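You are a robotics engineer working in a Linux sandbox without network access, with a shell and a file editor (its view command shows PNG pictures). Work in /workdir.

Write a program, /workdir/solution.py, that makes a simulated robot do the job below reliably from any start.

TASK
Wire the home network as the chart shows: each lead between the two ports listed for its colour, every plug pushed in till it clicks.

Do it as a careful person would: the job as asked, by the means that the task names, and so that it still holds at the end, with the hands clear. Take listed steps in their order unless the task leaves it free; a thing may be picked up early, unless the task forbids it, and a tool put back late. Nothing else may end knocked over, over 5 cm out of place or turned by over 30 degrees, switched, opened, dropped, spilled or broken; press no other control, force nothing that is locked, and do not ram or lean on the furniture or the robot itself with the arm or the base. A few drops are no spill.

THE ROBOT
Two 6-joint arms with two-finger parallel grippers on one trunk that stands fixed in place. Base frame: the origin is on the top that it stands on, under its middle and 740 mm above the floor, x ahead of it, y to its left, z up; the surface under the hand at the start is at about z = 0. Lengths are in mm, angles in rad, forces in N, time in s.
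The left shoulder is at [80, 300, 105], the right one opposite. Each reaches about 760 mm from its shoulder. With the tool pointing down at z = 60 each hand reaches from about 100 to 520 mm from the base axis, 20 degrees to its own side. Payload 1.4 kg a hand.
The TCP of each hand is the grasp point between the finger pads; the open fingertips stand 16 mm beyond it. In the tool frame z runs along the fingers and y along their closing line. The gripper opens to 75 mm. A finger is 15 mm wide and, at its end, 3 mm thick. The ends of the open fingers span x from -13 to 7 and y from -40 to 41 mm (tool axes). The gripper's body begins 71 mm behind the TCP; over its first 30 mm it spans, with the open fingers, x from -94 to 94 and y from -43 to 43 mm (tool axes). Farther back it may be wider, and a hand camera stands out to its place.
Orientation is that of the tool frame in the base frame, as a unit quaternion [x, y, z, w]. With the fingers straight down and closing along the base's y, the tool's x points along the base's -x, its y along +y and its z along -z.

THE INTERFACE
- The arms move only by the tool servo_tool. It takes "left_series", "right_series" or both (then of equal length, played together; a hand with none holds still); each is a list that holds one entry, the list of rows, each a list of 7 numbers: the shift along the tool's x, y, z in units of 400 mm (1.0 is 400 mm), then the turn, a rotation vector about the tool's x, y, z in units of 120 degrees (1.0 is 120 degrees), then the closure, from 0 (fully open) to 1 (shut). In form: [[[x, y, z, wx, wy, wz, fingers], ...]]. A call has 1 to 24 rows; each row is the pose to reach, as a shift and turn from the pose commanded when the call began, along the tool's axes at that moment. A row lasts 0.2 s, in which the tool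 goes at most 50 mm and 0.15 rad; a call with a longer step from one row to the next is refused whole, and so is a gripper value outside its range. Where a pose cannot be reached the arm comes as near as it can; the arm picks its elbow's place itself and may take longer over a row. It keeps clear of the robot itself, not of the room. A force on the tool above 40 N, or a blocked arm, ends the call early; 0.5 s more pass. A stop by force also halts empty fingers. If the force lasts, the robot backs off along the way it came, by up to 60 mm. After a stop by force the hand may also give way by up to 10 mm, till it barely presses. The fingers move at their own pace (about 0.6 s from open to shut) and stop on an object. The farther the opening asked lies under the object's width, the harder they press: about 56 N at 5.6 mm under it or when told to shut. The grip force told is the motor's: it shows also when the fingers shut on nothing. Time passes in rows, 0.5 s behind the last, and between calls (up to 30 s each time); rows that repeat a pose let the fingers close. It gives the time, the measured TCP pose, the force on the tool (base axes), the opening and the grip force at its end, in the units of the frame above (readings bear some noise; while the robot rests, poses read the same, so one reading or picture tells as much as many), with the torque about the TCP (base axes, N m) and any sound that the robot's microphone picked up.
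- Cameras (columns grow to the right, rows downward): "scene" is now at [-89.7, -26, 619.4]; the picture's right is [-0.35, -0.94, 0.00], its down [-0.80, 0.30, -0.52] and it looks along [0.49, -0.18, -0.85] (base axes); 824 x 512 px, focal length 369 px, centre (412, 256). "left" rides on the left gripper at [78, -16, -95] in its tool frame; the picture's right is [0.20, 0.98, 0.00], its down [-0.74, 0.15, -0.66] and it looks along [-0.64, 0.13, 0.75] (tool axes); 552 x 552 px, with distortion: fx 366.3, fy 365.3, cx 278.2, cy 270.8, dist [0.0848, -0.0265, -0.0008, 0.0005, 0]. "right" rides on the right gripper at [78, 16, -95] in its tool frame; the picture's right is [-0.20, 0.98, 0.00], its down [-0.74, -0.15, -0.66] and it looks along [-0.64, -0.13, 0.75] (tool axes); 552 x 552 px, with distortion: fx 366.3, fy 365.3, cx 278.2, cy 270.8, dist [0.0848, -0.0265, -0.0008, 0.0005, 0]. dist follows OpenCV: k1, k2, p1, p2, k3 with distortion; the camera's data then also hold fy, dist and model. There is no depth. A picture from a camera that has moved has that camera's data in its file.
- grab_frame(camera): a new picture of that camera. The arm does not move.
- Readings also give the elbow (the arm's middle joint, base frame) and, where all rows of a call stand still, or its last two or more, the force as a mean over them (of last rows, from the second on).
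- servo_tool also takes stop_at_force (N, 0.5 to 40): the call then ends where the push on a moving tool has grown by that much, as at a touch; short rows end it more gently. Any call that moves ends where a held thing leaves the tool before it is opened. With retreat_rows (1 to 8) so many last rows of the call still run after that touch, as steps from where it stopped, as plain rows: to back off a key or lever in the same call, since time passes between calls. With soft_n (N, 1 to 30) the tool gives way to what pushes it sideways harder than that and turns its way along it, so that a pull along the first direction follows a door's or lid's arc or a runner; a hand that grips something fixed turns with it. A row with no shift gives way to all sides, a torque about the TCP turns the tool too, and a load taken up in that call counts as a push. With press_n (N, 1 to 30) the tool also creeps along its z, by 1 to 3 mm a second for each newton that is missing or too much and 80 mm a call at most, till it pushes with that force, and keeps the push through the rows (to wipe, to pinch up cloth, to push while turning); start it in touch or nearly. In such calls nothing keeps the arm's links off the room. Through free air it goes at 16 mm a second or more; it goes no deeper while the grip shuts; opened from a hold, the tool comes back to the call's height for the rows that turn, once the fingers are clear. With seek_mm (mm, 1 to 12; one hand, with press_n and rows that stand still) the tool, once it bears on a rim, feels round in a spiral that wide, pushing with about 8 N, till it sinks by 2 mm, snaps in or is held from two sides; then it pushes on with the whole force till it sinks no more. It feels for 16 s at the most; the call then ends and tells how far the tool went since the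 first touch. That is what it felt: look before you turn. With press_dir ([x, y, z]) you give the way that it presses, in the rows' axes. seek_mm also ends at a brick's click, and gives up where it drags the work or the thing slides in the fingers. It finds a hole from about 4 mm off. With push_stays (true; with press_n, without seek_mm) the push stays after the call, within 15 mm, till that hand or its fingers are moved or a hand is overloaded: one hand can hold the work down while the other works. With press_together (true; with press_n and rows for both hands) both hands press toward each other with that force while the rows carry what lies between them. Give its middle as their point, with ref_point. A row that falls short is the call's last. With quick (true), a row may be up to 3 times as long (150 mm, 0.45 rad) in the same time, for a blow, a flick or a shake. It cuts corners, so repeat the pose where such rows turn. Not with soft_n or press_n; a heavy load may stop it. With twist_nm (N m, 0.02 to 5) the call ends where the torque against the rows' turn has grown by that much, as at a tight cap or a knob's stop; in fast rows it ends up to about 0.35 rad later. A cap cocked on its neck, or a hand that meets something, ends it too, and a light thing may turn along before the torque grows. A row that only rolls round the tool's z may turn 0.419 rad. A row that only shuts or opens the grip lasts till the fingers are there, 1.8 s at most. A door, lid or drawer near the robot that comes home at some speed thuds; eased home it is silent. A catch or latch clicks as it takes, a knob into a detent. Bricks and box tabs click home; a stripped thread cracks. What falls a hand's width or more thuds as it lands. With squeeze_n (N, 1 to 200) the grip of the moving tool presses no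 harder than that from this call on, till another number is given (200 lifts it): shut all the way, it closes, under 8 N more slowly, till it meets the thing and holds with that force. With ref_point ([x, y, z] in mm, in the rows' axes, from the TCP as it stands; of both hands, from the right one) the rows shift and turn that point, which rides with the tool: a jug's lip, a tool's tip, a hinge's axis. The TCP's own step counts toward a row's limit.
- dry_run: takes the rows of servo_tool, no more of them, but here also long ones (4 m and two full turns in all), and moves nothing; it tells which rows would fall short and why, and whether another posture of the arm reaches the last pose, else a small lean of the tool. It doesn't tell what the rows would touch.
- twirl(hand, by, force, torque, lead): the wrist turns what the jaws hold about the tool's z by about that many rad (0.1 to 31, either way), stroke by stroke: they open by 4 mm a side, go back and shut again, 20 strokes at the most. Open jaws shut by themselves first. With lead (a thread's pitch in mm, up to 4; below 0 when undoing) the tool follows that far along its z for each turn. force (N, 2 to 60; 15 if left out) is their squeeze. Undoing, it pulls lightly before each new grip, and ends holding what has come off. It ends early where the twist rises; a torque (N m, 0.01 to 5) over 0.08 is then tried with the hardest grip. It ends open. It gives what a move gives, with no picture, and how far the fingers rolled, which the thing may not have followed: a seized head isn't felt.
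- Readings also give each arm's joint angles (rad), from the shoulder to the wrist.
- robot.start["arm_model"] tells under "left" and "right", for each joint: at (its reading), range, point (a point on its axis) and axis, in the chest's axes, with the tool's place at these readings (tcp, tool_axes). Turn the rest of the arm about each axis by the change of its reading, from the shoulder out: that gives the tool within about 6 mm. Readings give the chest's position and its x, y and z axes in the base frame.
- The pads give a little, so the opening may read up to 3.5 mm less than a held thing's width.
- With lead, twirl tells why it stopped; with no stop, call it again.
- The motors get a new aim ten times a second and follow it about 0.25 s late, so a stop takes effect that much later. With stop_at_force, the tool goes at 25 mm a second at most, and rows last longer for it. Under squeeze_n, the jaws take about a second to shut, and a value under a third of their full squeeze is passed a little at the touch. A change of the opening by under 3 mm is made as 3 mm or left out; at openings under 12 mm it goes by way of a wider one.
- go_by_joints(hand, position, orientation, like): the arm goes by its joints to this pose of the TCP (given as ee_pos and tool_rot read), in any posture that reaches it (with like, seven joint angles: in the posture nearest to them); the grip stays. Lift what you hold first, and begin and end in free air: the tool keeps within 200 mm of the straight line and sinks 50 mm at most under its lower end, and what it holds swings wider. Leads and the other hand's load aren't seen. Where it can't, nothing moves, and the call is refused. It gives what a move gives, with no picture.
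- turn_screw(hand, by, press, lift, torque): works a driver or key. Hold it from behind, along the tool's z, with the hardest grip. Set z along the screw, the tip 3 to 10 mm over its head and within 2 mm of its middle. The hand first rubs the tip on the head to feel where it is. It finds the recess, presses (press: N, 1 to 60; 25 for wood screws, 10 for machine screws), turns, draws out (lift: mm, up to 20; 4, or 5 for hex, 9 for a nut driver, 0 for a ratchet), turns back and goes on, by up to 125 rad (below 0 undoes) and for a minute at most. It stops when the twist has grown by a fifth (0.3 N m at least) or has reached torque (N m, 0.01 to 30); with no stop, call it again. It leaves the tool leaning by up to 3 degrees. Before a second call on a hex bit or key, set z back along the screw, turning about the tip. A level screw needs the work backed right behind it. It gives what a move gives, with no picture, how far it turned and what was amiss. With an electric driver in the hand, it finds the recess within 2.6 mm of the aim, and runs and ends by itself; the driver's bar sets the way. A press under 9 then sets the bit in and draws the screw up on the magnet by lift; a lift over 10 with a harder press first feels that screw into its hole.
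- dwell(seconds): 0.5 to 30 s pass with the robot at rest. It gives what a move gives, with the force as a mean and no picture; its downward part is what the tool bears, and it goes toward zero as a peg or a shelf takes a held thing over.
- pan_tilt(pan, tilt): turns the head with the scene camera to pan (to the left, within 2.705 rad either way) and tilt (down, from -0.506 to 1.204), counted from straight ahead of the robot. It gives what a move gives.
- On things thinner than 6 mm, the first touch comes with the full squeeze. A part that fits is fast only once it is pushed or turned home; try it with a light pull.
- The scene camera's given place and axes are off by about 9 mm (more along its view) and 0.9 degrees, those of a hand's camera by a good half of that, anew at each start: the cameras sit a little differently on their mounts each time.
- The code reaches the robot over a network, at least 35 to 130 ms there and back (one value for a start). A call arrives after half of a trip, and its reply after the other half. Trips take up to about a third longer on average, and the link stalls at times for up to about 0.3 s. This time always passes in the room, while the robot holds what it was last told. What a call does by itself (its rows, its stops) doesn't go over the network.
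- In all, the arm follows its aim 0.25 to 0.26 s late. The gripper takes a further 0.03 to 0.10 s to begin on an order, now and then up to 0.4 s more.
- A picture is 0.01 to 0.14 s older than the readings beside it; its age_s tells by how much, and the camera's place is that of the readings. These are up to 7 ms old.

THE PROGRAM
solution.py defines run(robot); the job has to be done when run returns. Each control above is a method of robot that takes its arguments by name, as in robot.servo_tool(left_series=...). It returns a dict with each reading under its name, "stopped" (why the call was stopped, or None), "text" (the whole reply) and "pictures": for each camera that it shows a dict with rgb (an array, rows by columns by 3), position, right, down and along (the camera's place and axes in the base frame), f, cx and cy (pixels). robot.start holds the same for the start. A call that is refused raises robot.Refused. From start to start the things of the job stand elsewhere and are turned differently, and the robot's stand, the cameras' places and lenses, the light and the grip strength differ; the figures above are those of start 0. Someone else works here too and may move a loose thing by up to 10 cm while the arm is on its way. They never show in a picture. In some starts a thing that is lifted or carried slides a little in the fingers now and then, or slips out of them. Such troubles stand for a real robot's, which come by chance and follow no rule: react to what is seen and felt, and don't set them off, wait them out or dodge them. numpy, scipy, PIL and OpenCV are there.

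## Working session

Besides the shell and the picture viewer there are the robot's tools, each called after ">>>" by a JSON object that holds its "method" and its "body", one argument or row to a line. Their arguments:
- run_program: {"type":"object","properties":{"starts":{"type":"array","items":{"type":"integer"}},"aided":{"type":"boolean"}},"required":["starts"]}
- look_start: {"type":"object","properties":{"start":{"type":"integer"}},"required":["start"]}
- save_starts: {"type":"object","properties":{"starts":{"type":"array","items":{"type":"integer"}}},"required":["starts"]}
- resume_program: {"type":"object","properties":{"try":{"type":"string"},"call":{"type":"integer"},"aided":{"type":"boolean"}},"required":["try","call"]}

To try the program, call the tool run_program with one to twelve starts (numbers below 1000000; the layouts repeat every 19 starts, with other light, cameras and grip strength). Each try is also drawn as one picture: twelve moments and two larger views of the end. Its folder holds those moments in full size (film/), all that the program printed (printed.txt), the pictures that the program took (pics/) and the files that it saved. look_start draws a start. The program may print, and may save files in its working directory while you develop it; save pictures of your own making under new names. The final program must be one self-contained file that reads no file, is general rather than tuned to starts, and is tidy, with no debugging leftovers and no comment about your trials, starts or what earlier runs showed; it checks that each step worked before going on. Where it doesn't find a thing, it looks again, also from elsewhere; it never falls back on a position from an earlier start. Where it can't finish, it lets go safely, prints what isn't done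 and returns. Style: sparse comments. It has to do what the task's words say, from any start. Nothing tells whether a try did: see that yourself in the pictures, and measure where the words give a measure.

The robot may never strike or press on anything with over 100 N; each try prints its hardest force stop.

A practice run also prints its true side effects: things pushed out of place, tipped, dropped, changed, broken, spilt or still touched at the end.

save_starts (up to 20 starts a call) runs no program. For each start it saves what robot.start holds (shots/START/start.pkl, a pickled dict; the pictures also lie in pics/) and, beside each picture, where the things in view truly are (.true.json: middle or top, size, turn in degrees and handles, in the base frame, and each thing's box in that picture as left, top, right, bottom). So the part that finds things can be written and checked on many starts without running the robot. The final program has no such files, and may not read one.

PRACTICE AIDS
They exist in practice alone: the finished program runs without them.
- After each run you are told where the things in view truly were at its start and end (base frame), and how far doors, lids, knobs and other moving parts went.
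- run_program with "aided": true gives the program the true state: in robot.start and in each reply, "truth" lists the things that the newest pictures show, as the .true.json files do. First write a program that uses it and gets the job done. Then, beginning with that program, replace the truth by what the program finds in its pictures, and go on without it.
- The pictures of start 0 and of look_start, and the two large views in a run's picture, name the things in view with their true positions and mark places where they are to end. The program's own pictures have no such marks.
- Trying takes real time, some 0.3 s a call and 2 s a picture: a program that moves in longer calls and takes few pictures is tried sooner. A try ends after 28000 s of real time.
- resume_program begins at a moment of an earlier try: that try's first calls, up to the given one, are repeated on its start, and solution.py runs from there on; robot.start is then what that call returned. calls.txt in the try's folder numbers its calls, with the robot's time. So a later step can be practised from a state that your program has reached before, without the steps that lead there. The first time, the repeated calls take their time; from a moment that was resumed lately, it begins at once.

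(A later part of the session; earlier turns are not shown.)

View /workdir/v/m.png

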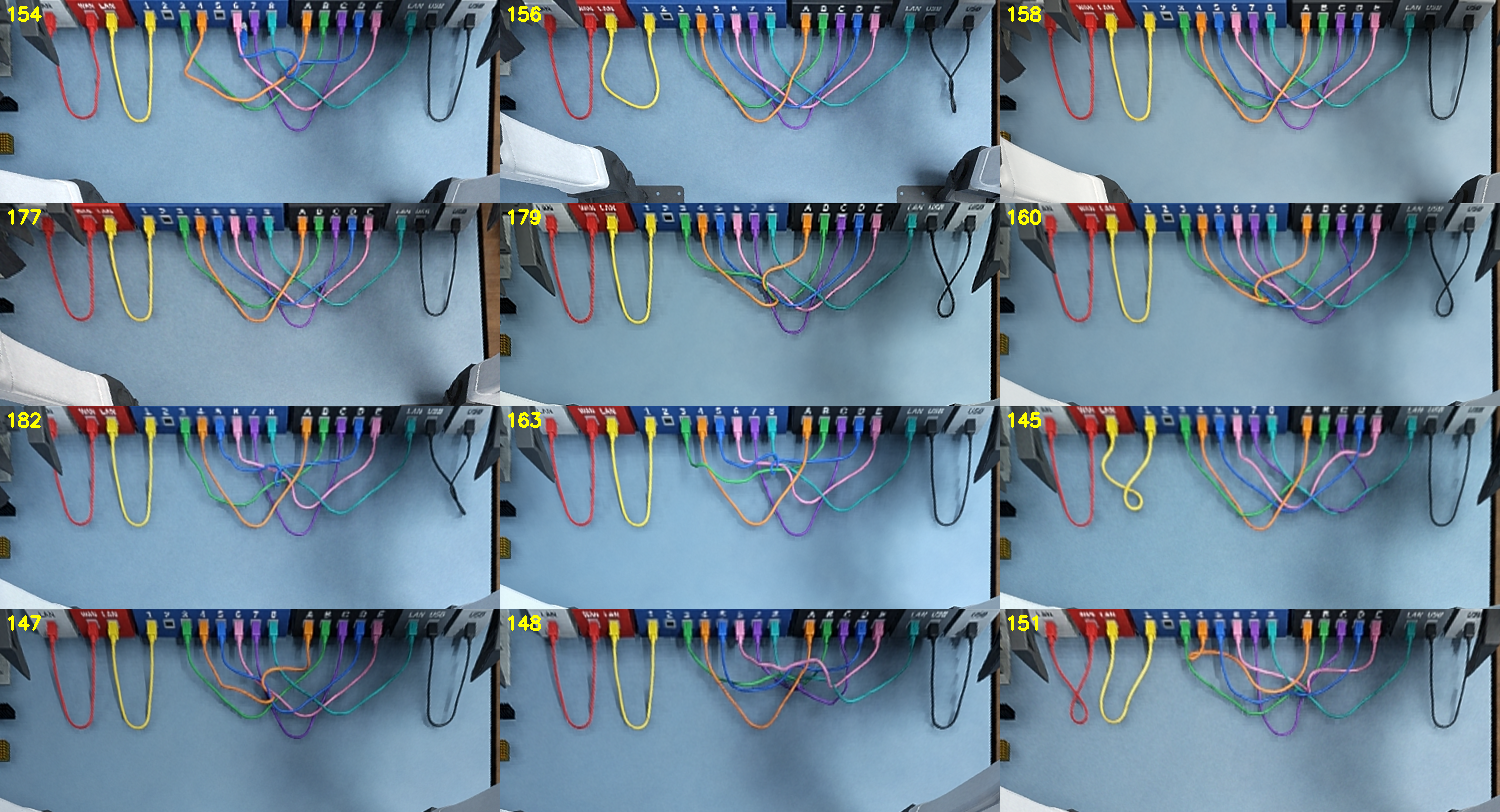

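```bash
cd /workdir && wc -l src/* && cat src/d_plugs.py
```

```text
   151 src/a_geom.py
   210 src/b_edges.py
    76 src/c_fingers.py
   343 src/d_plugs.py
    83 src/e_cords.py
    43 src/e_kin.py
   256 src/f_arm.py
   584 src/g_hand.py
   606 src/h_task.py
  2352 total


# ---------------------------------------------------------------- plugs in a picture

TABLE_COLOUR = np.array([130, 163, 188], np.float32)
# Each lead's hue, how far it may be off (degrees), and its least saturation.
HUES = {
    "red": (0, 13, 0.45), "orange": (28, 12, 0.42), "yellow": (54, 14, 0.38), "green": (135, 25, 0.35),
    "teal": (182, 14, 0.48), "blue": (219, 16, 0.56), "purple": (272, 24, 0.33), "pink": (326, 21, 0.17),
}


class Shape:
    """A plug's nose and body, each as length, width and height, and its length with the boot."""

    def __init__(self, nose, body, length):
        self.nose, self.body, self.length = np.array(nose), np.array(body), length
        self.back = -nose[0] - body[0]
        self.nose_box = np.array([[-nose[0], -nose[1] / 2, -nose[2] / 2], [0, nose[1] / 2, nose[2] / 2]])
        self.body_box = np.array([[self.back, -body[1] / 2, -body[2] / 2], [-nose[0], body[1] / 2, body[2] / 2]])
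        self.boot_box = np.array([[-length - 20, -4.0, -3.6], [self.back - 0.5, 4.0, 3.6]])
        self.rest = body[2] / 2


NETWORK = Shape((13.0, 11.7, 8.0), (23.6, 14.0, 12.0), 49.0)
USB = Shape((8.1, 11.8, 4.5), (23.7, 15.8, 8.9), 45.0)
NOSE, BODY, GLEAM = range(3)
LYING = (4, 4, 2.5, 0.06, 0.04, 0.15)
FINE = (4, 3, 2, 1.5)


def shape_of(colour):
    return USB if colour == "black" else NETWORK


def ramp(value, low, high):
    return np.clip((value - low) / (high - low), 0, 1)


def balance(view):
    """Finds the gains that give the table its known colour, and each pixel's brightness against its surroundings."""
    v, u = np.mgrid[10:view.size[1]:8, 10:view.size[0]:8].reshape(2, -1)
    spot = view.on_plane(np.c_[u, v], 0)
    rgb = view.rgb[v, u]
    ratio = rgb[:, 2] / (rgb[:, 0] + 1)
    table = ((spot[:, 0] < -5) & (spot[:, 0] > -400) & (spot[:, 1] > -500) & (spot[:, 1] < 420) & (view.hidden[v, u] == 0)
             & (ratio > 1.12) & (ratio < 2.1) & (rgb[:, 1] > 55))
    view.gain = TABLE_COLOUR / np.median(rgb[table], 0) if table.sum() > 30 else np.ones(3, np.float32)
    light = np.minimum(view.rgb[..., 2] * view.gain[2], 195).astype(np.float32)
    size = 71 if view.on_hand else 17
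    around = cv2.morphologyEx(cv2.blur(light, (3, 3)), cv2.MORPH_CLOSE, np.ones((size, size), np.uint8))
    view.shade = (light / (around + 1)).astype(np.float32)


def tones(view, uv):
    """Hue, saturation, brightness and shade, with the table's colour as the standard."""
    full = 253 * view.gain.min()
    rgb = np.minimum(sample(view.rgb, uv) * view.gain, full).astype(np.float32)
    # Glaring pink has more red than the picture holds.
    rgb[..., 0] += np.clip(2 * (rgb[..., 2] - rgb[..., 1]), 0, 45) * ramp(rgb[..., 0] / full, 0.97, 0.995)
    hsv = cv2.cvtColor(rgb.reshape(1, -1, 3), cv2.COLOR_RGB2HSV).reshape(rgb.shape)
    return (*np.moveaxis(hsv, -1, 0), sample(view.shade, uv))


def like_lead(colour, tone, shaded=False):
    """How much a tone is that of a lead. In the shade, the table's light shifts the hues that are far from its own."""
    hue, saturation, value, shade = tone
    if colour == "black":
        return ramp(shade, 0.6, 0.46) * ramp(saturation * value, 32, 22) * ramp(value, 125, 100)
    middle, spread, least = HUES[colour]
    if shaded:
        spread = np.clip(0.42 * abs((middle - 25) % 360 - 180), spread, 2.6 * spread)
    off = np.abs((hue - middle + 180) % 360 - 180)
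    return ramp(off, spread + 3, spread - 3) * ramp(saturation, least - 0.06, least + 0.06) * ramp(value, 30, 50)


def like_nose(tone):
    _, saturation, value, _ = tone
    return ramp(saturation, 0.27, 0.17) * ramp(value, 100, 140) * (1 - like_lead("pink", tone))


def behind(points, eye, box):
    with np.errstate(divide="ignore", invalid="ignore"):
        a, b = (box[:, None] - points) / (eye - points)
    return np.maximum(np.minimum(a, b).max(1), 0) < np.maximum(a, b).min(1)


def box_outline(box, eye, radius, kind):
    """The silhouette of a box with rounded edges, seen from eye."""
    o = Outline()
    low, high = box[0] + radius, box[1] - radius
    for a in range(3):
        b, c = (a + 1) % 3, (a + 2) % 3
        for sb in (-1, 1):
            for sc in (-1, 1):
                start = low.copy()
                start[b], start[c] = (high if sb > 0 else low)[b], (high if sc > 0 else low)[c]
                if ((eye - start)[b] * sb > 0) == ((eye - start)[c] * sc > 0):
                    continue
                out = unit(np.cross(np.eye(3)[a], eye - start))
                out *= np.sign(out[b] * sb + out[c] * sc)
                span = np.eye(3)[a] * (high - low)
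                o.line(start + radius * out, start + radius * out + span, out, kind, 10 if a == 0 else 8 if a == 1 else 5)
    return o.array()


def plug_outline(shape, T):
    eye = inv(T)[:3, 3]
    body = box_outline(shape.body_box, eye, 1.0, BODY)
    body = body[~behind(body[:, :3], eye, shape.boot_box)]
    if shape is NETWORK:
        nose = box_outline(shape.nose_box, eye, 0.0, NOSE)
        latch = (body[:, 0] > -shape.nose[0] - 1.5) & (np.abs(body[:, 1]) < 3) & (body[:, 2] > 0)
        return np.vstack([nose[~behind(nose[:, :3], eye, shape.body_box + [[-0.5], [0.5]])], body[~latch]])
    # A black side that is seen at a low angle mirrors the table, and the top's rear edge gleams.
    _, wide, high = shape.body_box[1]
    low = (np.abs(body[:, 3]) > 0.9) & (body[:, 2] < 0) & (abs(eye[1]) < 0.4 * np.linalg.norm(eye))
    body[low, 2], body[low, 10] = high - 1.2, 0.9
    gleam = Outline()
    gleam.line((shape.back + 0.4, -wide, high - 0.2), (shape.back + 0.4, wide, high - 0.2), (1, 0, 1), GLEAM, 8, 0.7)
    return np.vstack([body, gleam.array()]) if eye[0] < shape.back else body


def plug_response(colour):
    def respond(view, uv, kind):
        rgb = sample(view.rgb, uv) * view.gain
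        if colour == "black":
            light = np.log(rgb.mean(-1) + 20)
            ridge = smooth(light) - np.maximum(np.roll(smooth(light), 5, 1), np.roll(smooth(light), -5, 1))
            dark = np.roll(smooth(light), 4, 1) < np.percentile(light, 15) + 0.35
            return np.where((kind == BODY)[:, None], slope(light) * dark / 0.025, ridge / 0.04)
        change = slope(rgb)
        tone = tones(view, uv)
        lead, nose = like_lead(colour, tone, True), like_nose(tone)
        body = np.linalg.norm(change, axis=-1) * (smooth(np.roll(lead, 4, 1) * (1 - np.roll(lead, -4, 1))) > 0.25)
        tip = -change.sum(-1) / 1.7 * (smooth(np.roll(nose, 4, 1)) > 0.25)
        return np.where((kind == BODY)[:, None], body, tip) / 6

    return respond


def smooth(values):
    return gaussian_filter1d(values, 1.5, axis=1, mode="nearest")


def fit_plug(view, colour, start, prior, sigma, reaches, search=0):
    """Refines a plug's pose in the view's frame. Gives the pose, its information and which edge points fit."""
    shape, respond, back = shape_of(colour), plug_response(colour), inv(view.T)
    T = back @ start
    if search:
        T = best_shift(view, T, plug_outline(shape, T), respond, search)
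    T, info, _, good = fit_outline(view, T, lambda T: plug_outline(shape, T), respond, back @ prior, sigma, reaches,
                                   shift(-22))
    return view.T @ T, info, good


def grounded(view, colour, plug, floor=0.0):
    """One picture tells a plug's distance poorly. Where it seems to be about on the table or under it, it is on it."""
    rest = floor + shape_of(colour).rest
    if middle_of(plug)[2] > rest + 1.5:
        return plug
    nose, rear = view.on_plane(view.project(carry(plug, [(-4, 0, 0), (-40, 0, 0)])), rest)
    return shift(*view.on_plane(view.project(middle_of(plug)), rest)[0]) @ turn(np.arctan2(*(nose - rear)[1::-1])) @ shift(22)


def fit_close(view, colour, plug, on_side):
    """Fits the plug that lies between the open fingers."""
    shape = shape_of(colour)
    roll, floor = turn(0, 0, on_side * 90 * DEG), on_side * (shape.body[1] / 2 - shape.rest)
    plug = (grounded(view, colour, plug, floor) if on_side else plug) @ roll
    plug = fit_plug(view, colour, plug, plug, (2, 2, 2, 0.03, 0.02, 0.04), (6,) + FINE, 10)[0]
    return grounded(view, colour, plug @ inv(roll), floor)


def fit_lying(view, colour, plug):
    """Fits a loose plug near this pose. Cords may prop up its rear, its nose or all of it, or tip it over."""
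    shape = shape_of(colour)
    plug, _, good = fit_plug(view, colour, plug, plug, LYING, (6,) + FINE, 18)
    best = (1.15 * good.sum(), plug, good)
    lies = [(0, 6, 0), (10, 2.5, 0), (20, 6, 0), (10, 8, 0), (-10, 3, 0), (30, 9, 0), (0, 13, 0)]
    lies += [(0, 4, 45), (0, 4, -45)] + [(0, 4, 90)] * (shape is USB)
    for pitch, rise, roll in lies if good.sum() < 0.8 * len(good) else []:
        middle = view.on_plane(view.project(middle_of(plug)), shape.rest + rise)[0]
        T = shift(*middle) @ turn(heading(plug), pitch * DEG, roll * DEG) @ shift(22)
        T, _, good = fit_plug(view, colour, T, T, LYING, (6,) + FINE, 24)
        best = max(best, (good.sum() / (1.1 if roll else 1), T @ turn(0, 0, -roll * DEG), good), key=lambda fit: fit[0])
    return grounded(view, colour, best[1]), best[2]


def plug_probes(shape):
    """Spots in and around a lying plug: its body, boot and nose, and the space beside them and ahead."""
    def grid(xs, ys, z):
        return np.array([(x, y, z) for x in xs for y in ys], float)

    nose, wide = shape.nose[0], shape.body[1] / 2
    return [grid(np.linspace(shape.back + 2, -nose - 2, 5), (2.2 - wide, 0, wide - 2.2), 1),
            grid(np.linspace(-shape.length - 3, shape.back - 4, 5), (0,), 0),
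            grid(np.linspace(-0.55 * nose, -1.5, 3), (-3, 0, 3), 1.5),
            grid(np.linspace(shape.back + 2, -2, 6), (-wide - 4.5, wide + 4.5), 0),
            grid(shape.back - np.array([7, 10, 13]), (-7, 7), 0),
            grid((5, 8, 11), (-2, 0, 2), 0)]


def plug_scores(view, colour, spots):
    """How much a plug seems to lie at each of these (x, y, z, yaw) of its nose."""
    means = []
    c, s = np.cos(spots[:, 3:]), np.sin(spots[:, 3:])
    for k, p in enumerate(plug_probes(shape_of(colour))):
        points = spots[:, None, :3] + np.dstack([c * p[:, 0] - s * p[:, 1], s * p[:, 0] + c * p[:, 1], 0 * c + p[:, 2]])
        uv = view.project(points)
        tone, seen = tones(view, uv), view.shows(uv)
        lead, white = like_lead(colour, tone), like_nose(tone) * (colour != "black")
        like = lead if k < 2 else white if k == 2 else 1 - np.maximum(lead, 0.6 * white)
        if colour == "black" and k:
            eye = view.T[:3, 3]
            seen &= (points[..., 0] - eye[0]) * eye[2] / (eye[2] - points[..., 2]) + eye[0] < -3
        means.append(np.where(seen, like, 0.3 if k < 3 else 0.8).mean(1) * (k != 1 or points[..., 0].max(1) < -4))
    body, boot, nose, beside, neck, ahead = means
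    if colour == "black":
        return body ** 2 * (0.05 + 0.95 * boot) * (0.2 + 0.8 * beside) * (0.4 + 0.6 * neck) * (0.2 + 0.8 * ahead ** 2)
    return body * (0.1 + 0.9 * nose) * (0.55 + 0.45 * boot) * (0.25 + 0.75 * beside) * (0.7 + 0.3 * neck) * (0.7 + 0.3 * ahead)


def find_plugs(view, colour, area, thorough):
    """The plugs of a colour that lie in an area (x from, x to, y from, y to), each with its score."""
    shape, least = shape_of(colour), (0.45 if colour == "black" else 0.22) * (0.65 if thorough else 1)
    x, y = np.meshgrid(np.arange(area[0], min(area[1], -4), 1.5), np.arange(area[2], area[3], 1.5), indexing="ij")
    if min(x.shape) < 3:
        return []
    uv = view.project(np.dstack([x, y, 0 * x + shape.rest]))
    lead = (like_lead(colour, tones(view, uv)) * view.shows(uv)).astype(np.float32)
    thick = cv2.GaussianBlur(lead, (0, 0), 3.5)
    rough = []
    for _ in range(24 if thorough else 12):
        _, top, _, (j, i) = cv2.minMaxLoc(thick)
        if top < 0.42:
            break
        cv2.circle(thick, (j, i), 7, 0, -1)
        best = np.array([x[i, j], y[i, j], 0.0])
        for steps in [(np.arange(-6, 7, 3), np.arange(-6, 7, 3), np.arange(-180, 180, 12) * DEG),
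                      (np.arange(-2, 3), np.arange(-2, 3), np.arange(-9, 10, 3) * DEG)]:
            trials = best + np.array(np.meshgrid(*steps)).reshape(3, -1).T
            reach = shape.nose[0] + shape.body[0] / 2
            spots = np.c_[trials[:, 0] + reach * np.cos(trials[:, 2]), trials[:, 1] + reach * np.sin(trials[:, 2]),
                          np.full(len(trials), shape.rest), trials[:, 2]]
            scores = plug_scores(view, colour, spots)
            near = scores >= 0.98 * scores.max()
            k = scores.argmax()
            near &= np.abs(trials[:, 2] - trials[k, 2]) < 0.4
            best, spot = trials[near].mean(0), spots[near].mean(0)
        if scores[k] > least and spot[0] < 8 and (shape is NETWORK or best[0] < -14):
            rough.append((scores[k], shift(*spot[:3]) @ turn(spot[3])))
    if not view.on_hand:
        return distinct([(score / 2, T) for score, T in rough], 11)
    found = []
    for score, T in distinct(rough, 2):
        fitted, _, good = fit_plug(view, colour, T, T, LYING, FINE, 5)
        sure = ramp(good.sum() / max(len(good), 36), 0.35, 0.75)
        found.append((score ** 0.5 * (0.2 + 0.8 * sure), fitted if sure > 0.3 else T))
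        if thorough and sure < 0.9 and len(found) < 10:
            fitted, good = fit_lying(view, colour, T)
            score = plug_scores(view, colour, np.array([[*fitted[:3, 3], heading(fitted)]]))[0]
            found.append((score ** 0.5 * ramp(good.sum() / max(len(good), 36), 0.25, 0.72), fitted))
    return distinct(found, 11)


def distinct(found, gap):
    kept = []
    for score, T in sorted(found, key=lambda pair: -pair[0]):
        if all(np.linalg.norm(middle_of(T) - middle_of(other)) > gap for _, other in kept):
            kept.append((score, T))
    return kept


def grid_on(plug, xs, ys, z):
    x, y = np.meshgrid(xs, ys, indexing="ij")
    return carry(plug, np.dstack([x, y, 0 * x + z]))


def latch_up(view, plug):
    """Above 1 where a latch shows on top, by a bump in the body's front edge, a short bar behind that and its two flanks."""
    x, y = np.arange(-32, -5, 0.25), np.arange(-6, 6.1, 0.25)
    rgb = np.log(sample(view.rgb, view.project(grid_on(plug, x, y, NETWORK.rest))) + 20)
    light = rgb.mean(-1)
    paling = gaussian_filter1d(gaussian_filter1d(rgb.min(-1) - rgb.max(-1) / 2, 2, axis=0, order=1), 2, axis=1)
    weight = np.maximum(paling, 0) ** 3 * (np.abs(x + 13) < 3.5)[:, None] + 1e-15
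    front = x @ weight / weight.sum(0)
    ridge = (gaussian_filter1d(light, 2, axis=0) - gaussian_filter1d(light, 8, axis=0))[np.abs(x + 24.2) < 2.2]
    middles = np.array([-0.75, -0.25, 0.25, 0.75])[:, None]
    inner, left, right = (np.abs(y - middles - aside) < half for aside, half in ((0, 1.4), (3.2, 0.6), (-3.2, 0.6)))
    contrast = np.array([inner / inner.sum(1)[:, None] - outer / outer.sum(1)[:, None] for outer in (left, right)])
    bump, bar = (contrast @ front).min(0).max(), max((sign * contrast @ ridge.T).min(0).max() for sign in (1, -1))
    across = light[np.abs(x + 19) < 4].mean(0)
    lines = np.abs(gaussian_filter1d(across, 1.2) - gaussian_filter1d(across, 3))
    flanks = np.minimum(*((lines * (np.abs(y - middles - aside) < 0.7)).max(1) for aside in (1.8, -1.8))).max()
    return np.clip([bump / 0.4, bar / 0.05, flanks / 0.02], 0, 2).sum() / 1.5


def shortfall(view, colour, port):
    """How far the plug in a port is from home: 0 if that cannot be made out, infinite if no plug is there."""
    shape = shape_of(colour)
    starts = [seat(port, shape.nose[0] - short) for short in (0, 3, 6)]
    fits = [fit_plug(view, colour, T, T, (4, 0.7, 0.5, 0.01, 0.02, 0.03), FINE) for T in starts]
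    plug, _, good = max(fits, key=lambda fit: fit[2].sum())
    uv = view.project(carry(plug, plug_probes(shape)[0]))
    if (view.shows(uv) & (like_lead(colour, tones(view, uv)) < 0.3)).mean() > 0.75:
        return np.inf
    return shape.nose[0] - plug[0, 3] if good.sum() > 18 and view.placed else 0.0


def heading(plug):
    return np.arctan2(plug[1, 0], plug[0, 0])


def middle_of(plug):
    return carry(plug, (-22, 0, 0))


def seat(port, depth):
    """A plug's pose at this depth in a port."""
    return shift(depth, PORTS[port], PORT_Z + 0.4)


def corners(box):
    return np.array([(x, y, z) for x in box[:, 0] for y in box[:, 1] for z in box[:, 2]])


def hide_plug(view, colour, plug):
    shape = shape_of(colour)
    for box in (shape.body_box, shape.boot_box):
        view.hide(carry(inv(view.T) @ plug, corners(box)))


def clutter(view, points, colours):
    """Whether a lead of these colours shows at each of these points."""
    uv = view.project(points)
    tone = tones(view, uv)
    like = [like_nose(tone) if colour == "white" else like_lead(colour, tone) for colour in colours]
    return (np.max(like, 0) > 0.5) & view.shows(uv)


def disc(radius):
    return cv2.getStructuringElement(cv2.MORPH_ELLIPSE, (2 * radius + 1,) * 2)
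```

```bash
cd /workdir && cat src/h_task.py
```

```text
# ---------------------------------------------------------------- the job

LEFT, RIGHT = 0, 1
# The leads in their order, each with the end that goes first and how many of its ends must be in before the next.
STEPS = [("purple", LEFT, 2), ("green", RIGHT, 2), ("pink", LEFT, 2), ("teal", LEFT, 1), ("black", RIGHT, 2),
         ("teal", LEFT, 2), ("blue", RIGHT, 2), ("orange", RIGHT, 2), ("red", LEFT, 2), ("yellow", LEFT, 2)]
# Where a lead's plugs can wait: clear of the leads that come before it, and of those that the second end would fall on.
WAITING = {"purple": (-110, -175), "green": (-190, -90), "pink": (-150, -275), "teal": (-130, -440), "black": (-110, -365),
           "blue": (-185, 30), "orange": (-165, 110), "red": (-100, 240), "yellow": (-110, 130)}
# Headings for the free leg of a lead that has one end plugged in, each with a heading for its plug.
SPREADS = np.array([(85, 85), (100, 100), (70, 70), (55, 55), (115, 115), (40, 40), (90, 55), (90, 40), (90, 25)]) * DEG
FIRST_LOOKS = {
    "left": [(-110, 250, 90, 0, 10), (-70, 180, 70, 12, 28), (-150, 140, 110, -10, 6), (-120, 30, 90, 5, 20)],
    "right": [(-150, -400, 110, -5, 0), (-70, -330, 70, -12, 28), (-110, -260, 90, 0, 10), (-140, -140, 100, 10, 14)],
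}
TABLE = (-330, 0, -520, 380)
CARRY, HIGH = 85.0, 170.0
SURE = 0.5
TIME_ALLOWED = 24000
# What the robot hides of the table: its fingers, in the tool frame, and its posts and their plates.
FINGERS = np.vstack([corners(np.array(box)) for box in ([(-25, -46, 0), (12, 46, 22)], [(-70, -70, -71), (15, 70, -60)])])
POSTS = [corners(np.array(box) * (1, side, 1)) for side in (-1, 1)
         for box in ([(-40, 0, 0), (45, 50, 60)], [(-40, 185, 0), (85, 415, 15)], [(-30, 250, 0), (115, 350, 150)])]


def cord_length(colour):
    return 270.0 if colour in ("red", "yellow", "black") else 350.0


def inward(colour, port):
    """Positive if the lead's other port is to the left of this one."""
    return 1 if port == CHART[colour][RIGHT] else -1


def off_bow(colour, points):
    """How far these points lie outside the bow that the lead makes once it is plugged in."""
    left, right = (PORTS[port] for port in CHART[colour])
    half = (left - right) / 2
    depth = 44 + cord_length(colour) / 2 - 0.0045 * half ** 2

    def spread(back):
        return half * (1 - ramp(back, 40, depth) ** 2) ** 0.7

    back, aside = -points[..., :1], np.abs(points[..., 1:2] - (left + right) / 2)
    curve = depth * np.sin(np.linspace(0, np.pi / 2, 32))
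    gap = np.hypot(back - curve, aside - spread(curve)).min(-1)
    return np.where((aside < spread(back))[..., 0], -gap, gap)


class Sighting:
    def __init__(self, score, plug, fresh=False):
        self.score, self.plug, self.fresh = score, plug, fresh
        self.middle = middle_of(plug)


class Job:
    def __init__(self, robot):
        self.robot, self.plugged, self.loose = robot, {}, {colour: [] for colour in CHART}
        self.first = {colour: first for colour, first, _ in STEPS}
        self.laid, self.deadline = {colour: [] for colour in CHART}, time.monotonic() + TIME_ALLOWED
        self.mishap = self.tried_port = self.scene = self.maps = self.black_cord = self.located = None
        self.fumbles, self.rebuffs, self.searches, self.fetches = (dict.fromkeys(CHART, 0) for _ in range(4))
        robot.pan_tilt(pan=0.0, tilt=0.95)
        view = View(robot.grab_frame(camera="scene")["pictures"]["scene"])
        guesses = [turn(a * DEG) @ shift(-x, -60) @ view.told for a in (-4, -2, 0, 2, 4) for x in range(370, 551, 20)]
        self.head = find_row(view, guesses, (160, 15), 12)[0]
        rough = self.head @ inv(view.told)
        self.base = shift(rough[0, 3] + rough[2, 3], rough[1, 3]) @ turn(angles(rough)[0])
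        self.hands = [Hand(robot, side, self.base, self.plugged) for side in ("left", "right")]
        first_views = []
        for hand in self.hands:
            for back, up in (0, 0), (-25, 25), (20, 10):
                hand.forget()
                views, agreement = hand.calibrate(np.add(FIRST_LOOKS[hand.side], (back, 0, up, 0, 0)))
                if agreement > 0.64:
                    break
            first_views += views
            hand.withdraw()
        self.overview()
        for view in first_views:
            self.note_plugs(view)

    def open_ports(self, colour):
        return [port for port in CHART[colour] if port not in self.plugged]

    def bows(self):
        return [colour for colour in CHART if not self.open_ports(colour)]

    def likely(self, colour):
        return [seen for seen in self.loose[colour] if seen.score > 0.22][:len(self.open_ports(colour))]

    def use(self, hand):
        for other in self.hands:
            if other is not hand:
                other.withdraw()
        return hand

    def hands_for(self, y):
        return self.hands if y > self.base[1, 3] else self.hands[::-1]

    def from_black(self, plug):
        return np.linalg.norm(self.black_cord - middle_of(plug), axis=1).min()

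    def pick(self, hand, colour, plug, hold):
        self.scene = self.located = None
        self.fumbles[colour] += 1
        self.use(hand).pick(colour, plug, hold, self.from_black(plug) < 70)
        self.fumbles[colour] = 0

    def plugs_in(self, view, colour, area, thorough):
        """Black plugs show poorly from afar and shadows look like them, so they are sought by their cord."""
        if colour != "black":
            return find_plugs(view, colour, area, thorough)
        if not view.on_hand:
            return [(0.35, plug) for plug in self.ends(colour, self.black_cord)]
        return [(score * (1 if self.from_black(plug) < 30 else 0.4), plug)
                for score, plug in find_plugs(view, colour, area, thorough)]

    def note_plugs(self, view, sought=None):
        """Brings the places of the loose plugs up to date."""
        x, y, _ = view.T[:3, 3]
        area = (max(x + 15, TABLE[0]), x + 270, max(y - 170, TABLE[2]), min(y + 170, TABLE[3])) if view.on_hand else TABLE
        for colour in CHART:
            if not self.open_ports(colour):
                continue
            found = [Sighting(score, plug, view.on_hand) for score, plug in self.plugs_in(view, colour, area, colour == sought)]
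            for old in self.loose[colour]:
                spots = carry(old.plug, [(0, 0, 0), (-20, -8, 0), (-20, 8, 0), (-45, 0, 0)])
                same = [new for new in found if np.linalg.norm(new.middle - old.middle) < 12]
                if colour == "black" and not view.on_hand:
                    old.score *= 0.9 if self.from_black(old.plug) < 15 else 0.2
                elif view.shows(view.project(spots)).all() and not same:
                    old.score *= 0.6 if not view.on_hand else 0.3 if np.hypot(*spots[0, :2] - (x, y)) < 240 else 0.9
                if not same or old.score > same[0].score and (old.fresh or not view.on_hand):
                    found = [new for new in found if new not in same] + [old]
            self.loose[colour] = sorted((seen for seen in found if seen.score > 0.12), key=lambda seen: -seen.score)[:4]

    def overview(self):
        """Looks at the whole table, unless nothing has been touched since the last time."""
        if self.scene:
            return
        for hand in self.hands:
            hand.withdraw()
        self.scene = view = View(self.robot.grab_frame(camera="scene")["pictures"]["scene"])
        view.T = self.head
        balance(view)
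        self.maps = lead_maps(view)
        for hand in self.hands:
            view.hide(carry(inv(view.T) @ hand.tool(), FINGERS))
        clear = view.hidden.copy()
        for post in POSTS:
            view.hide(carry(inv(view.told), post))
        self.maps["black"][~view.shows(view.project(GRID))] = 0.2
        self.black_cord, view.hidden = self.cord("black"), clear
        for port, colour in self.plugged.items():
            hide_plug(view, colour, seat(port, shape_of(colour).nose[0]))
        self.note_plugs(view)

    def cord(self, colour, plug=None):
        """The line of a lead, from behind this plug or else from the end that is plugged in, if one is."""
        if plug is None and len(self.open_ports(colour)) == 2:
            return trace_loose(self.maps, colour, lead_length(colour) - 20)
        leeway = 12 if plug is None else 4
        if plug is None:
            plug = seat(next(port for port in CHART[colour] if port in self.plugged), 17)
        starts = [(*carry(plug, (-45, y, 0))[:2], heading(plug) + np.pi) for y in range(-leeway, leeway + 1, 2)]
        return trace(self.maps, colour, np.array(starts), lead_length(colour) - 55)

    def ends(self, colour, line):
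        """The loose plugs, as the line of their lead suggests them."""
        parts = [line, line[::-1]][:len(self.open_ports(colour)) * (len(line) > 25)]
        return [lying(colour, *part[-1, :2], np.arctan2(*(part[-2] - part[-9])[1::-1])) for part in parts]

    def look_at(self, x, y, z=90, yaw=0.0, sought=None):
        hand = self.use(self.hands_for(y)[0])
        hand.opening = 70
        hand.travel(hand.within_reach(x - 35 * np.cos(yaw), y - 35 * np.sin(yaw), z, yaw), pace=40, rest=3)
        view = hand.look()
        self.note_plugs(view, sought)
        return view

    def places_to_look(self, colour):
        def unsure(z):
            return [(*seen.middle[:2], z) for seen in self.loose[colour] if not (seen.fresh and seen.score > SURE)][:2]

        for z in (90, 110):
            self.overview()
            ends = [middle_of(plug) for plug in self.ends(colour, self.cord(colour))]
            middles = ends if len(ends) == 1 else [seen.middle for seen in self.likely(colour)] or ends
            if middles:
                yield *np.mean(middles, 0)[:2], z
            yield from unsure(z)
            yield from [(x, y, z) for x, y, _ in ends if np.hypot(*np.mean(middles, 0)[:2] - (x, y)) > 60]
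            self.scene = None
        near = np.mean(middles, 0)[1] if middles else PORTS[self.open_ports(colour)[0]]
        yield from sorted([(x, y, 130) for x in (-90, -220) for y in range(-440, 321, 150)],
                          key=lambda place: abs(place[1] - near))[:2 + 5 * self.searches[colour]]
        yield from unsure(80)

    def locate(self, colour):
        """The loose plugs of a lead, freshly seen, from left to right."""
        if self.located != colour:
            self.search(colour)
        plugs = [seen.plug for seen in self.likely(colour) if seen.fresh]
        self.searches[colour] = 0 if plugs else self.searches[colour] + 1
        across = sum(T[:3, 1] for T in plugs) + np.eye(3)[1]
        return sorted(plugs, key=lambda T: -middle_of(T) @ across)

    def search(self, colour):
        for seen in self.loose[colour]:
            seen.score, seen.fresh = min(seen.score, 0.45), False
        for k, place in enumerate(self.places_to_look(colour)):
            yaw = (0, 20, -20)[(k // 2 + self.searches[colour]) % 3] * DEG
            with suppress(Mishap):
                self.look_at(*place, yaw, colour if k or self.searches[colour] else None)
            if sum(seen.fresh and seen.score > SURE for seen in self.loose[colour]) >= len(self.open_ports(colour)):
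                break
        self.located = colour

    def crossed(self, colour, left, right):
        """Whether the legs of a lead cross, so that the plug on the left belongs on the right."""
        if wrap(heading(left) - heading(right)) < 12 * DEG:
            return False
        self.overview()
        line = self.cord(colour, left)
        ways = np.unwrap(np.arctan2(*np.diff(line, axis=0).T[1::-1]))
        gaps = np.linalg.norm(line - middle_of(right), axis=1)
        return gaps.argmin() > 35 and gaps.min() < 25 and ways[gaps.argmin() - 3] - ways[0] < -2

    def expect(self, colour, *plugs):
        """Notes where the loose plugs of a lead should now be."""
        self.loose[colour] = [Sighting(0.45, plug) for plug in plugs if plug is not None]

    def other_leads(self, colour):
        return np.float32(np.max([self.maps[other] for other in CHART if other != colour], 0) > 0.5)

    def crowding(self, colour, mate, ahead):
        """How much lies on each cell of the table, or will once the leads ahead are in."""
        taken = self.other_leads(colour) + (GRID[..., 0] > -6)
        others = [seen.plug for other in CHART if other != colour for seen in self.likely(other)]
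        for plug in others + [mate] * (mate is not None):
            along, aside, _ = np.moveaxis(carry(inv(level(plug)), GRID), -1, 0)
            taken += 2 * (np.hypot(along + 22, aside) < 16) + 0.5 * (np.abs(along + 85) < 50) * (np.abs(aside) < 4)
        for other in set(ahead) | set(self.bows()):
            gap = off_bow(other, GRID)
            taken += 5 * (gap < 8) + 0.06 * ramp(gap, 45, 8)
        return taken

    def spots(self, colour, wishes, mate, ahead=(), beside=0.0):
        """Places to lay a plug, the best first: near a wish and clear of other leads. Beside leaves room to its left."""
        x, y, _ = np.moveaxis(GRID, -1, 0)
        taken = self.crowding(colour, None if beside else mate, ahead)
        stale = sum(30 * (np.hypot(x - T[0, 3], y - T[1, 3]) < 22) for T in self.laid[colour][-3:])
        allowed = (x >= -270) & (x <= -30) & (y >= -490) & (y <= 340) & (x % 4 == 0) & (y % 4 == 0)
        options = []
        for k, wish in enumerate(wishes):
            around = np.moveaxis(np.mgrid[-80:81:2, -80:81:2, 0:1][..., 0], 0, -1) @ wish[:3, :3]
            footprint = (np.abs(around[..., 0] + 24) < 27) & (np.abs(around[..., 1] - beside / 2) < 16 + abs(beside) / 2)
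            cost = 2 * cv2.filter2D(taken, -1, np.float32(footprint)) + np.hypot(x - wish[0, 3], y - wish[1, 3]) + stale + 6 * k
            if mate is not None and not beside:
                cost += 3 * np.maximum(25 - (y - mate[1, 3]) * np.sign(wish[1, 3] - mate[1, 3]), 0)
            slack = allowed.copy()
            for port in set(CHART[colour]) & set(self.plugged):
                slack &= np.linalg.norm(GRID - 110 * wish[:3, 0] - (-40, PORTS[port], 0), axis=-1) < cord_length(colour) - 100
            cells = {}
            for option in sorted(zip(cost[slack], x[slack], y[slack])):
                cells.setdefault((option[1] // 20, option[2] // 20), (*option, heading(wish)))
            options += list(cells.values())[:120 if len(wishes) == 1 else 25]
        return [lying(colour, *place) for _, *place in sorted(options)]

    def wishes(self, colour, plug, mate, ahead):
        """Where a plug would lie best, and how far to its left its mate will follow it."""
        if len(self.open_ports(colour)) == 1:
            port = next(port for port in CHART[colour] if port in self.plugged)
            side = np.sign(heading(plug)) if 45 < abs(heading(plug)) / DEG < 135 else inward(colour, port)
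            bend = lying(colour, 5 - leg_length(colour), PORTS[port] + 30 * side)
            return [bend @ turn(leg) @ shift(leg_length(colour) - 65) @ turn(nose - leg) @ shift(50)
< truncated lines 280-323 >
...t None and (self.fetches[colour] % 2 or not anchored):
            line, beyond = self.cord(colour, plug)[::-1], 45
        elif anchored:
            line = self.cord(colour)
            beyond = lead_length(colour) - 40 - STEP * len(line)
        else:
            line, beyond = self.cord(colour)[::(-1) ** self.fetches[colour]], 5
        reach = beyond + STEP * np.arange(len(line))[::-1]
        cost = (60 * on_grid(cv2.blur(self.other_leads(colour), (9, 9)), line) + 0.08 * reach
                + 12 * ramp(line[:, 0], -110, -50) + 3 * np.cos(reach / 8 + 2 * self.fetches[colour]))
        for k in np.argsort(cost):
            if not (2 <= k < len(line) - 2 and 60 < reach[k] < leg_length(colour) - 30 and line[k, 0] < -65):
                continue
            way = np.arctan2(*(line[k + 2] - line[k - 2])[1::-1])
            for hand, yaw in [(hand, way + a) for hand in self.hands_for(line[k, 1]) for a in (0, np.pi)]:
                if all(hand.reaches(hand_pose((*line[k, :2], z), yaw)) for z in (16, CRUISE)):
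                    self.scene = self.located = None
                    self.use(hand).pinch(colour, line[k - 2:k + 3], yaw, reach[k])
                    return self.set_down(hand, self.targets(hand, mate, ahead), mate)
        raise Cramped("the cord is out of reach")

    def targets(self, hand, mate, ahead=()):
        """Places for the plug that this hand holds."""
        return self.spots(hand.colour, self.wishes(hand.colour, hand.tool() @ hand.held, mate, ahead)[0], mate, ahead)

    def on_leash(self, colour, plug, grip):
        """This pose, or one nearer to the lead's port if it would draw the cord taut. The hand is so far behind the nose."""
        for port in set(CHART[colour]) & set(self.plugged):
            way = carry(plug, (-grip - 15, 0, 0)) - (-50, PORTS[port], PORT_Z)
            plug = shift(*-max(np.linalg.norm(way) + grip - cord_length(colour), 0) * unit(way)) @ plug
        return plug

    def set_down(self, hand, targets, mate, beside=0.0):
        colour, here = hand.colour, hand.tool() @ hand.held
        target = next((T for T in targets if hand.can_lay(T) and self.fit_for(colour, T)), None)
        if target is None:
            unturned = lying(colour, min(here[0, 3], -90), here[1, 3], heading(here))
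            partly = [partly_turned(here, T, share) for share in (0.7, 0.4, 0) for T in targets[:12]]
            target = next((T for T in partly if hand.can_lay(T)), unturned)
        self.expect(colour, target, target @ shift(0, beside) if beside else mate)
        self.laid[colour].append(target)
        # A plug that hangs by its cord is lifted clear, and the cord is laid out behind it.
        slack = max(np.linalg.norm(hand.held[:3, 3]) - 45, 0)
        route = [shift(*-0.3 * slack * here[:2, 0]) @ raised(level(here), CARRY + 0.3 * slack)]
        if beside:
            route += [raised(shift(*here[:3, 3]), CARRY + 20)] + [shift(-d, 0, 60) @ target for d in (20, 35)]
        elif not slack and len(self.open_ports(colour)) == 1 and abs(heading(target)) < abs(heading(here)) - 20 * DEG:
            # The cord springs back unless it is bent further.
            route += [target @ shift(-25, 0, 45) @ turn(-np.sign(heading(target)) * a * DEG) @ shift(25) for a in (0, 30, 50)]
        route += [target @ shift(0.5 * slack, 0, 55 + 0.6 * slack), target @ shift(0.15 * slack, 0, 50)]
        hand.bring(*(self.on_leash(colour, plug, slack + 45) for plug in route))
        hand.lay(target)

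    def blocks(self, colour, middle, other):
        """Whether a plug that lies here is in the way of another lead."""
        case = (colour, len(self.open_ports(colour)), other)
        behind_plugs = min([seen.middle[0] - 55 for seen in self.likely(other)] + [-140])
        return (off_bow(other, middle) < 14 + 12 * ramp(middle[0], -50, -130)
                or case == ("yellow", 2, "red") and middle[1] > PORTS["firewall LAN"]
                or case == ("teal", 1, "black") and middle[0] > behind_plugs)

    def in_the_way(self, colour, other):
        return [seen.plug for seen in self.likely(colour) if self.blocks(colour, seen.middle, other)]

    def clear(self, step):
        """Moves the plugs of later leads out from where this lead will lie."""
        colour = STEPS[step][0]
        later = [name for name, _, ends in STEPS[step:] if ends == 2]
        tries = dict.fromkeys(CHART, 0)
        self.overview()
        while True:
            waiting = [other for other in CHART if other != colour and tries[other] < 3 and self.in_the_way(other, colour)]
            if not waiting or time.monotonic() > self.deadline:
                return
            other = self.located if self.located in waiting and not self.mishap else min(waiting, key=tries.get)
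            tries[other] += 1
            with self.attempt(other):
                plugs = self.locate(other)
                blocking = [T for T in plugs if any(T is block for block in self.in_the_way(other, colour))]
                if blocking:
                    # The plug on the side that the lead is to go to, or that the noses point to, moves away from its mate.
                    leftward = WAITING[other][1] - blocking[-1][1, 3] - 20
                    leftward = leftward if abs(leftward) > 70 else heading(blocking[0])
                    plug = blocking[(int(tries[other]) + (leftward > 0)) % len(blocking)]
                    ahead = later[:(later + [other]).index(other)]
                    self.move_plug(other, plug, next((T for T in plugs if T is not plug), None), ahead)
                    tries[other] += 0.5
                    self.locate(other)

    @contextmanager
    def attempt(self, colour):
        """Where a step fails, or a picture makes no sense, the hands put down what they hold."""
        self.mishap = None
        try:
            yield
        except (Mishap, ValueError, IndexError) as mishap:
            self.rebuffs[colour] += isinstance(mishap, Unseated)
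            self.mishap, self.scene, self.located = mishap, None, None
            for hand in self.hands:
                if hand.held is not None:
                    self.put_down(hand)

    def put_down(self, hand):
        colour = hand.colour
        with suppress(Mishap):
            hand.back_out()
            others = [seen.plug for seen in self.loose[colour]] if len(self.open_ports(colour)) == 2 else []
            mate = others[-1] if others else None
            self.set_down(hand, self.targets(hand, mate), mate)
        if hand.held is not None:
            with suppress(Mishap):
                here = hand.tool() @ hand.held
                hand.lay(lying(colour, min(here[0, 3], -60), here[1, 3], heading(here)))
        if hand.held is not None:
            with suppress(Mishap):
                hand.let_go(hand.width + 10)

    def station(self, hand, helper):
        """A pose in the air for the plug that one hand holds, with its nose toward the other hand."""
        colour, tail = hand.colour, (-120, 0, 0)
        here = carry(level(hand.tool() @ hand.held), tail)
        anchors = [(-100, PORTS[port], PORT_Z) for port in CHART[colour] if port in self.plugged]

        def cost(plug):
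            taut = sum(max(np.linalg.norm(carry(plug, tail) - anchor) + 170 - cord_length(colour), 0) for anchor in anchors)
            return np.linalg.norm(carry(plug, tail) - here) + 60 * abs(heading(plug)) + 4 * taut

        trials = [shift(x, y, 110) @ turn(-share * helper.quarter(), -30 * DEG)
                  for x in (-115, -150, -185) for y in range(-330, 171, 25) for share in (0.7, 0.85, 1, 1.15)]
        for plug in sorted(trials, key=cost):
            holds = hand.holding(plug), plug @ grasp_pose(colour, shift(-25))
            if all(hand.reaches(tool, 0.15) for tool in holds) and helper.can_help(plug) and hand.allowed(*holds):
                return plug
        raise Mishap("no place where the hands can meet")

    def turn_over(self, hand, flip):
        """With the other hand's help, gets the held plug upright and into a firm hold."""
        if hand.bare() < 4:
            raise Mishap("the plug is held too near its nose")
        helper = next(other for other in self.hands if other is not hand)
        station, quarter = self.station(hand, helper), helper.quarter()

        def spin(*strokes):
            for start, end in strokes:
                helper.spin(hand, gap, start, end)
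            hand.study(station)

        hand.go(hand.holding(station), pace=22)
        with helper.helping(hand) as gap:
            if hand.on_side() or not (flip and hand.firm()):
                spin((0, quarter * hand.on_side()))
                flip = hand.inverted()
            if flip:
                before = np.mean(hand.latch)
                spin((quarter, 0), (quarter, 0))
                if hand.inverted() and np.mean(hand.latch) < before:
                    spin((0, quarter), (0, quarter))
        self.rebuffs[hand.colour] = 0

    def take(self, colour, plug, mate, port):
        """Gets a plug upright into the firm hold of a hand that reaches the port. Gives that hand."""
        ways = [(hand, hold) for hand, hold in self.ways(colour, plug, FIRM + LIGHT[:-1], (plug[1, 3] + 2 * PORTS[port]) / 3)
                if hand.reaches(grasp_pose(colour, seat(port, 15)))]
        if not ways:
            raise Cramped("the plug is out of reach")
        hand, hold = ways[0]
        self.pick(hand, colour, plug, hold)
        self.expect(colour, mate)
        if not hand.firm():
            target = next((T for T in self.targets(hand, mate) if hand.takes(colour, T, along=-8) and hand.can_lay(T)), None)
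            if target is not None:
                hand.bring(raised(level(plug), 60), raised(target, 60))
                hand.lean_back(target)
        above = raised(level(hand.tool() @ hand.held), CARRY)
        hand.bring(above)
        if shape_of(colour) is NETWORK and min(hand.latch) < 1.2 and not hand.on_side():
            hand.study(above)
        # A plug that keeps failing to go in may be the wrong way up, which a USB plug does not show.
        flip = hand.inverted() or self.rebuffs[colour] > (1 if shape_of(colour) is USB else 3)
        if flip or hand.on_side() or not hand.fit_for(port):
            self.turn_over(hand, flip)
        return hand

    def plug_end(self, colour, setbacks):
        """Plugs in one end of a lead, or lays a plug so that this can be done."""
        plugs, ports = self.locate(colour), self.open_ports(colour)
        if not plugs:
            return self.fetch(colour, None, None)
        if len(plugs) == 2 and self.crossed(colour, *plugs):
            plugs.reverse()
        end = self.first[colour] % len(ports)
        plug, port = plugs[min(end, len(plugs) - 1)], ports[end]
        mate = next((T for T in plugs if T is not plug), None)
        if len(ports) == 2 and setbacks % 5 < 2:
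            for this, other in (plug, mate), (mate, plug):
                if this is not None and any(off_bow(bow, middle_of(this)) < -5 for bow in self.bows()):
                    with suppress(Cramped):
                        return self.fetch(colour, this, other)
        if setbacks % 5 in (2, 4):
            return (self.move_plug if setbacks % 5 == 2 else self.fetch)(colour, plug, mate)
        try:
            hand = self.take(colour, plug, mate, port)
        except Cramped:
            return self.move_plug(colour, plug, mate)
        plug, route = level(hand.tool() @ hand.held), []
        if mate is not None and abs(mate[1, 3] - plug[1, 3]) < 100:
            # Lifted high, the lead passes over its neighbours rather than sweeping them along.
            way = PORTS[port] - plug[1, 3]
            height = HIGH if abs(way) > 140 else CARRY
            route = [raised(plug, height), shift(min(plug[0, 3], -30), plug[1, 3] + np.clip(way, -120, 120), height)]
        hand.bring(*route, shift(-30, PORTS[port], 72))
        self.tried_port = port
        return hand.plug_in(port)

    def port_view(self, port, aside=25, z=85):
        view = self.look_at(0, PORTS[port] + aside, z)
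        view.hidden = view.behind_hand
        return view

    def inspect(self, ports):
        """Looks at these ports. Notes which are empty, and pushes home a plug that is only part way in."""
        view = None
        for port in sorted(ports, key=PORTS.get):
            colour = next(colour for colour in CHART if port in CHART[colour])
            with self.attempt(colour):
                if view is None or abs(view.T[1, 3] - PORTS[port]) > 50:
                    view = self.port_view(port)
                short = shortfall(view, colour, port)
                for place in (-10, 75), (45, 75), (15, 105):
                    if port in self.plugged and short > 3.5:
                        short = min(short, shortfall(self.port_view(port, *place), colour, port))
                if short == np.inf:
                    self.plugged.pop(port, None)
                elif short > 3.5 or port not in self.plugged:
                    self.mend(port, colour)

    def mend(self, port, colour):
        grasp = grasp_pose(colour, seat(port, 8), (44 * DEG, 0.0))
        hand = self.use(max(self.hands_for(PORTS[port]), key=lambda hand: hand.reaches(grasp)))
        hand.opening, hand.clicked = 25, False
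        hand.travel(shift(0, 0, 30) @ grasp)
        hand.finish(port, colour)

    def wire(self, colour, ends):
        setbacks = 0
        for _ in range(16):
            missing = len(self.open_ports(colour))
            if 2 - missing >= ends or self.searches[colour] > 2 or time.monotonic() > self.deadline:
                break
            self.tried_port = None
            with self.attempt(colour):
                self.plug_end(colour, setbacks)
            if self.mishap and self.tried_port:
                self.inspect([self.tried_port])
            setbacks = 0 if self.tried_port else setbacks + 1
            if setbacks % 5 == 3:
                self.first[colour] = 1 - self.first[colour]
        self.searches[colour] = 0

    def run(self):
        for _ in range(3):
            for step, (colour, _, ends) in enumerate(STEPS):
                if ends == 2 and self.open_ports(colour):
                    with self.attempt(colour):
                        self.clear(step)
                self.wire(colour, ends)
                if ends == 1:
                    with self.attempt(colour):
                        self.overview()
                    if not self.in_the_way(STEPS[step + 1][0], colour):
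                        self.wire(colour, 2)
            self.inspect(list(self.plugged))
            if len(self.bows()) == len(CHART):
                break
        for hand in self.hands:
            with suppress(Mishap):
                hand.withdraw()
        for colour in CHART:
            for port in self.open_ports(colour):
                print(f"Not done: the {colour} lead is not in {port}.")


def run(robot):
    Job(robot).run()
```

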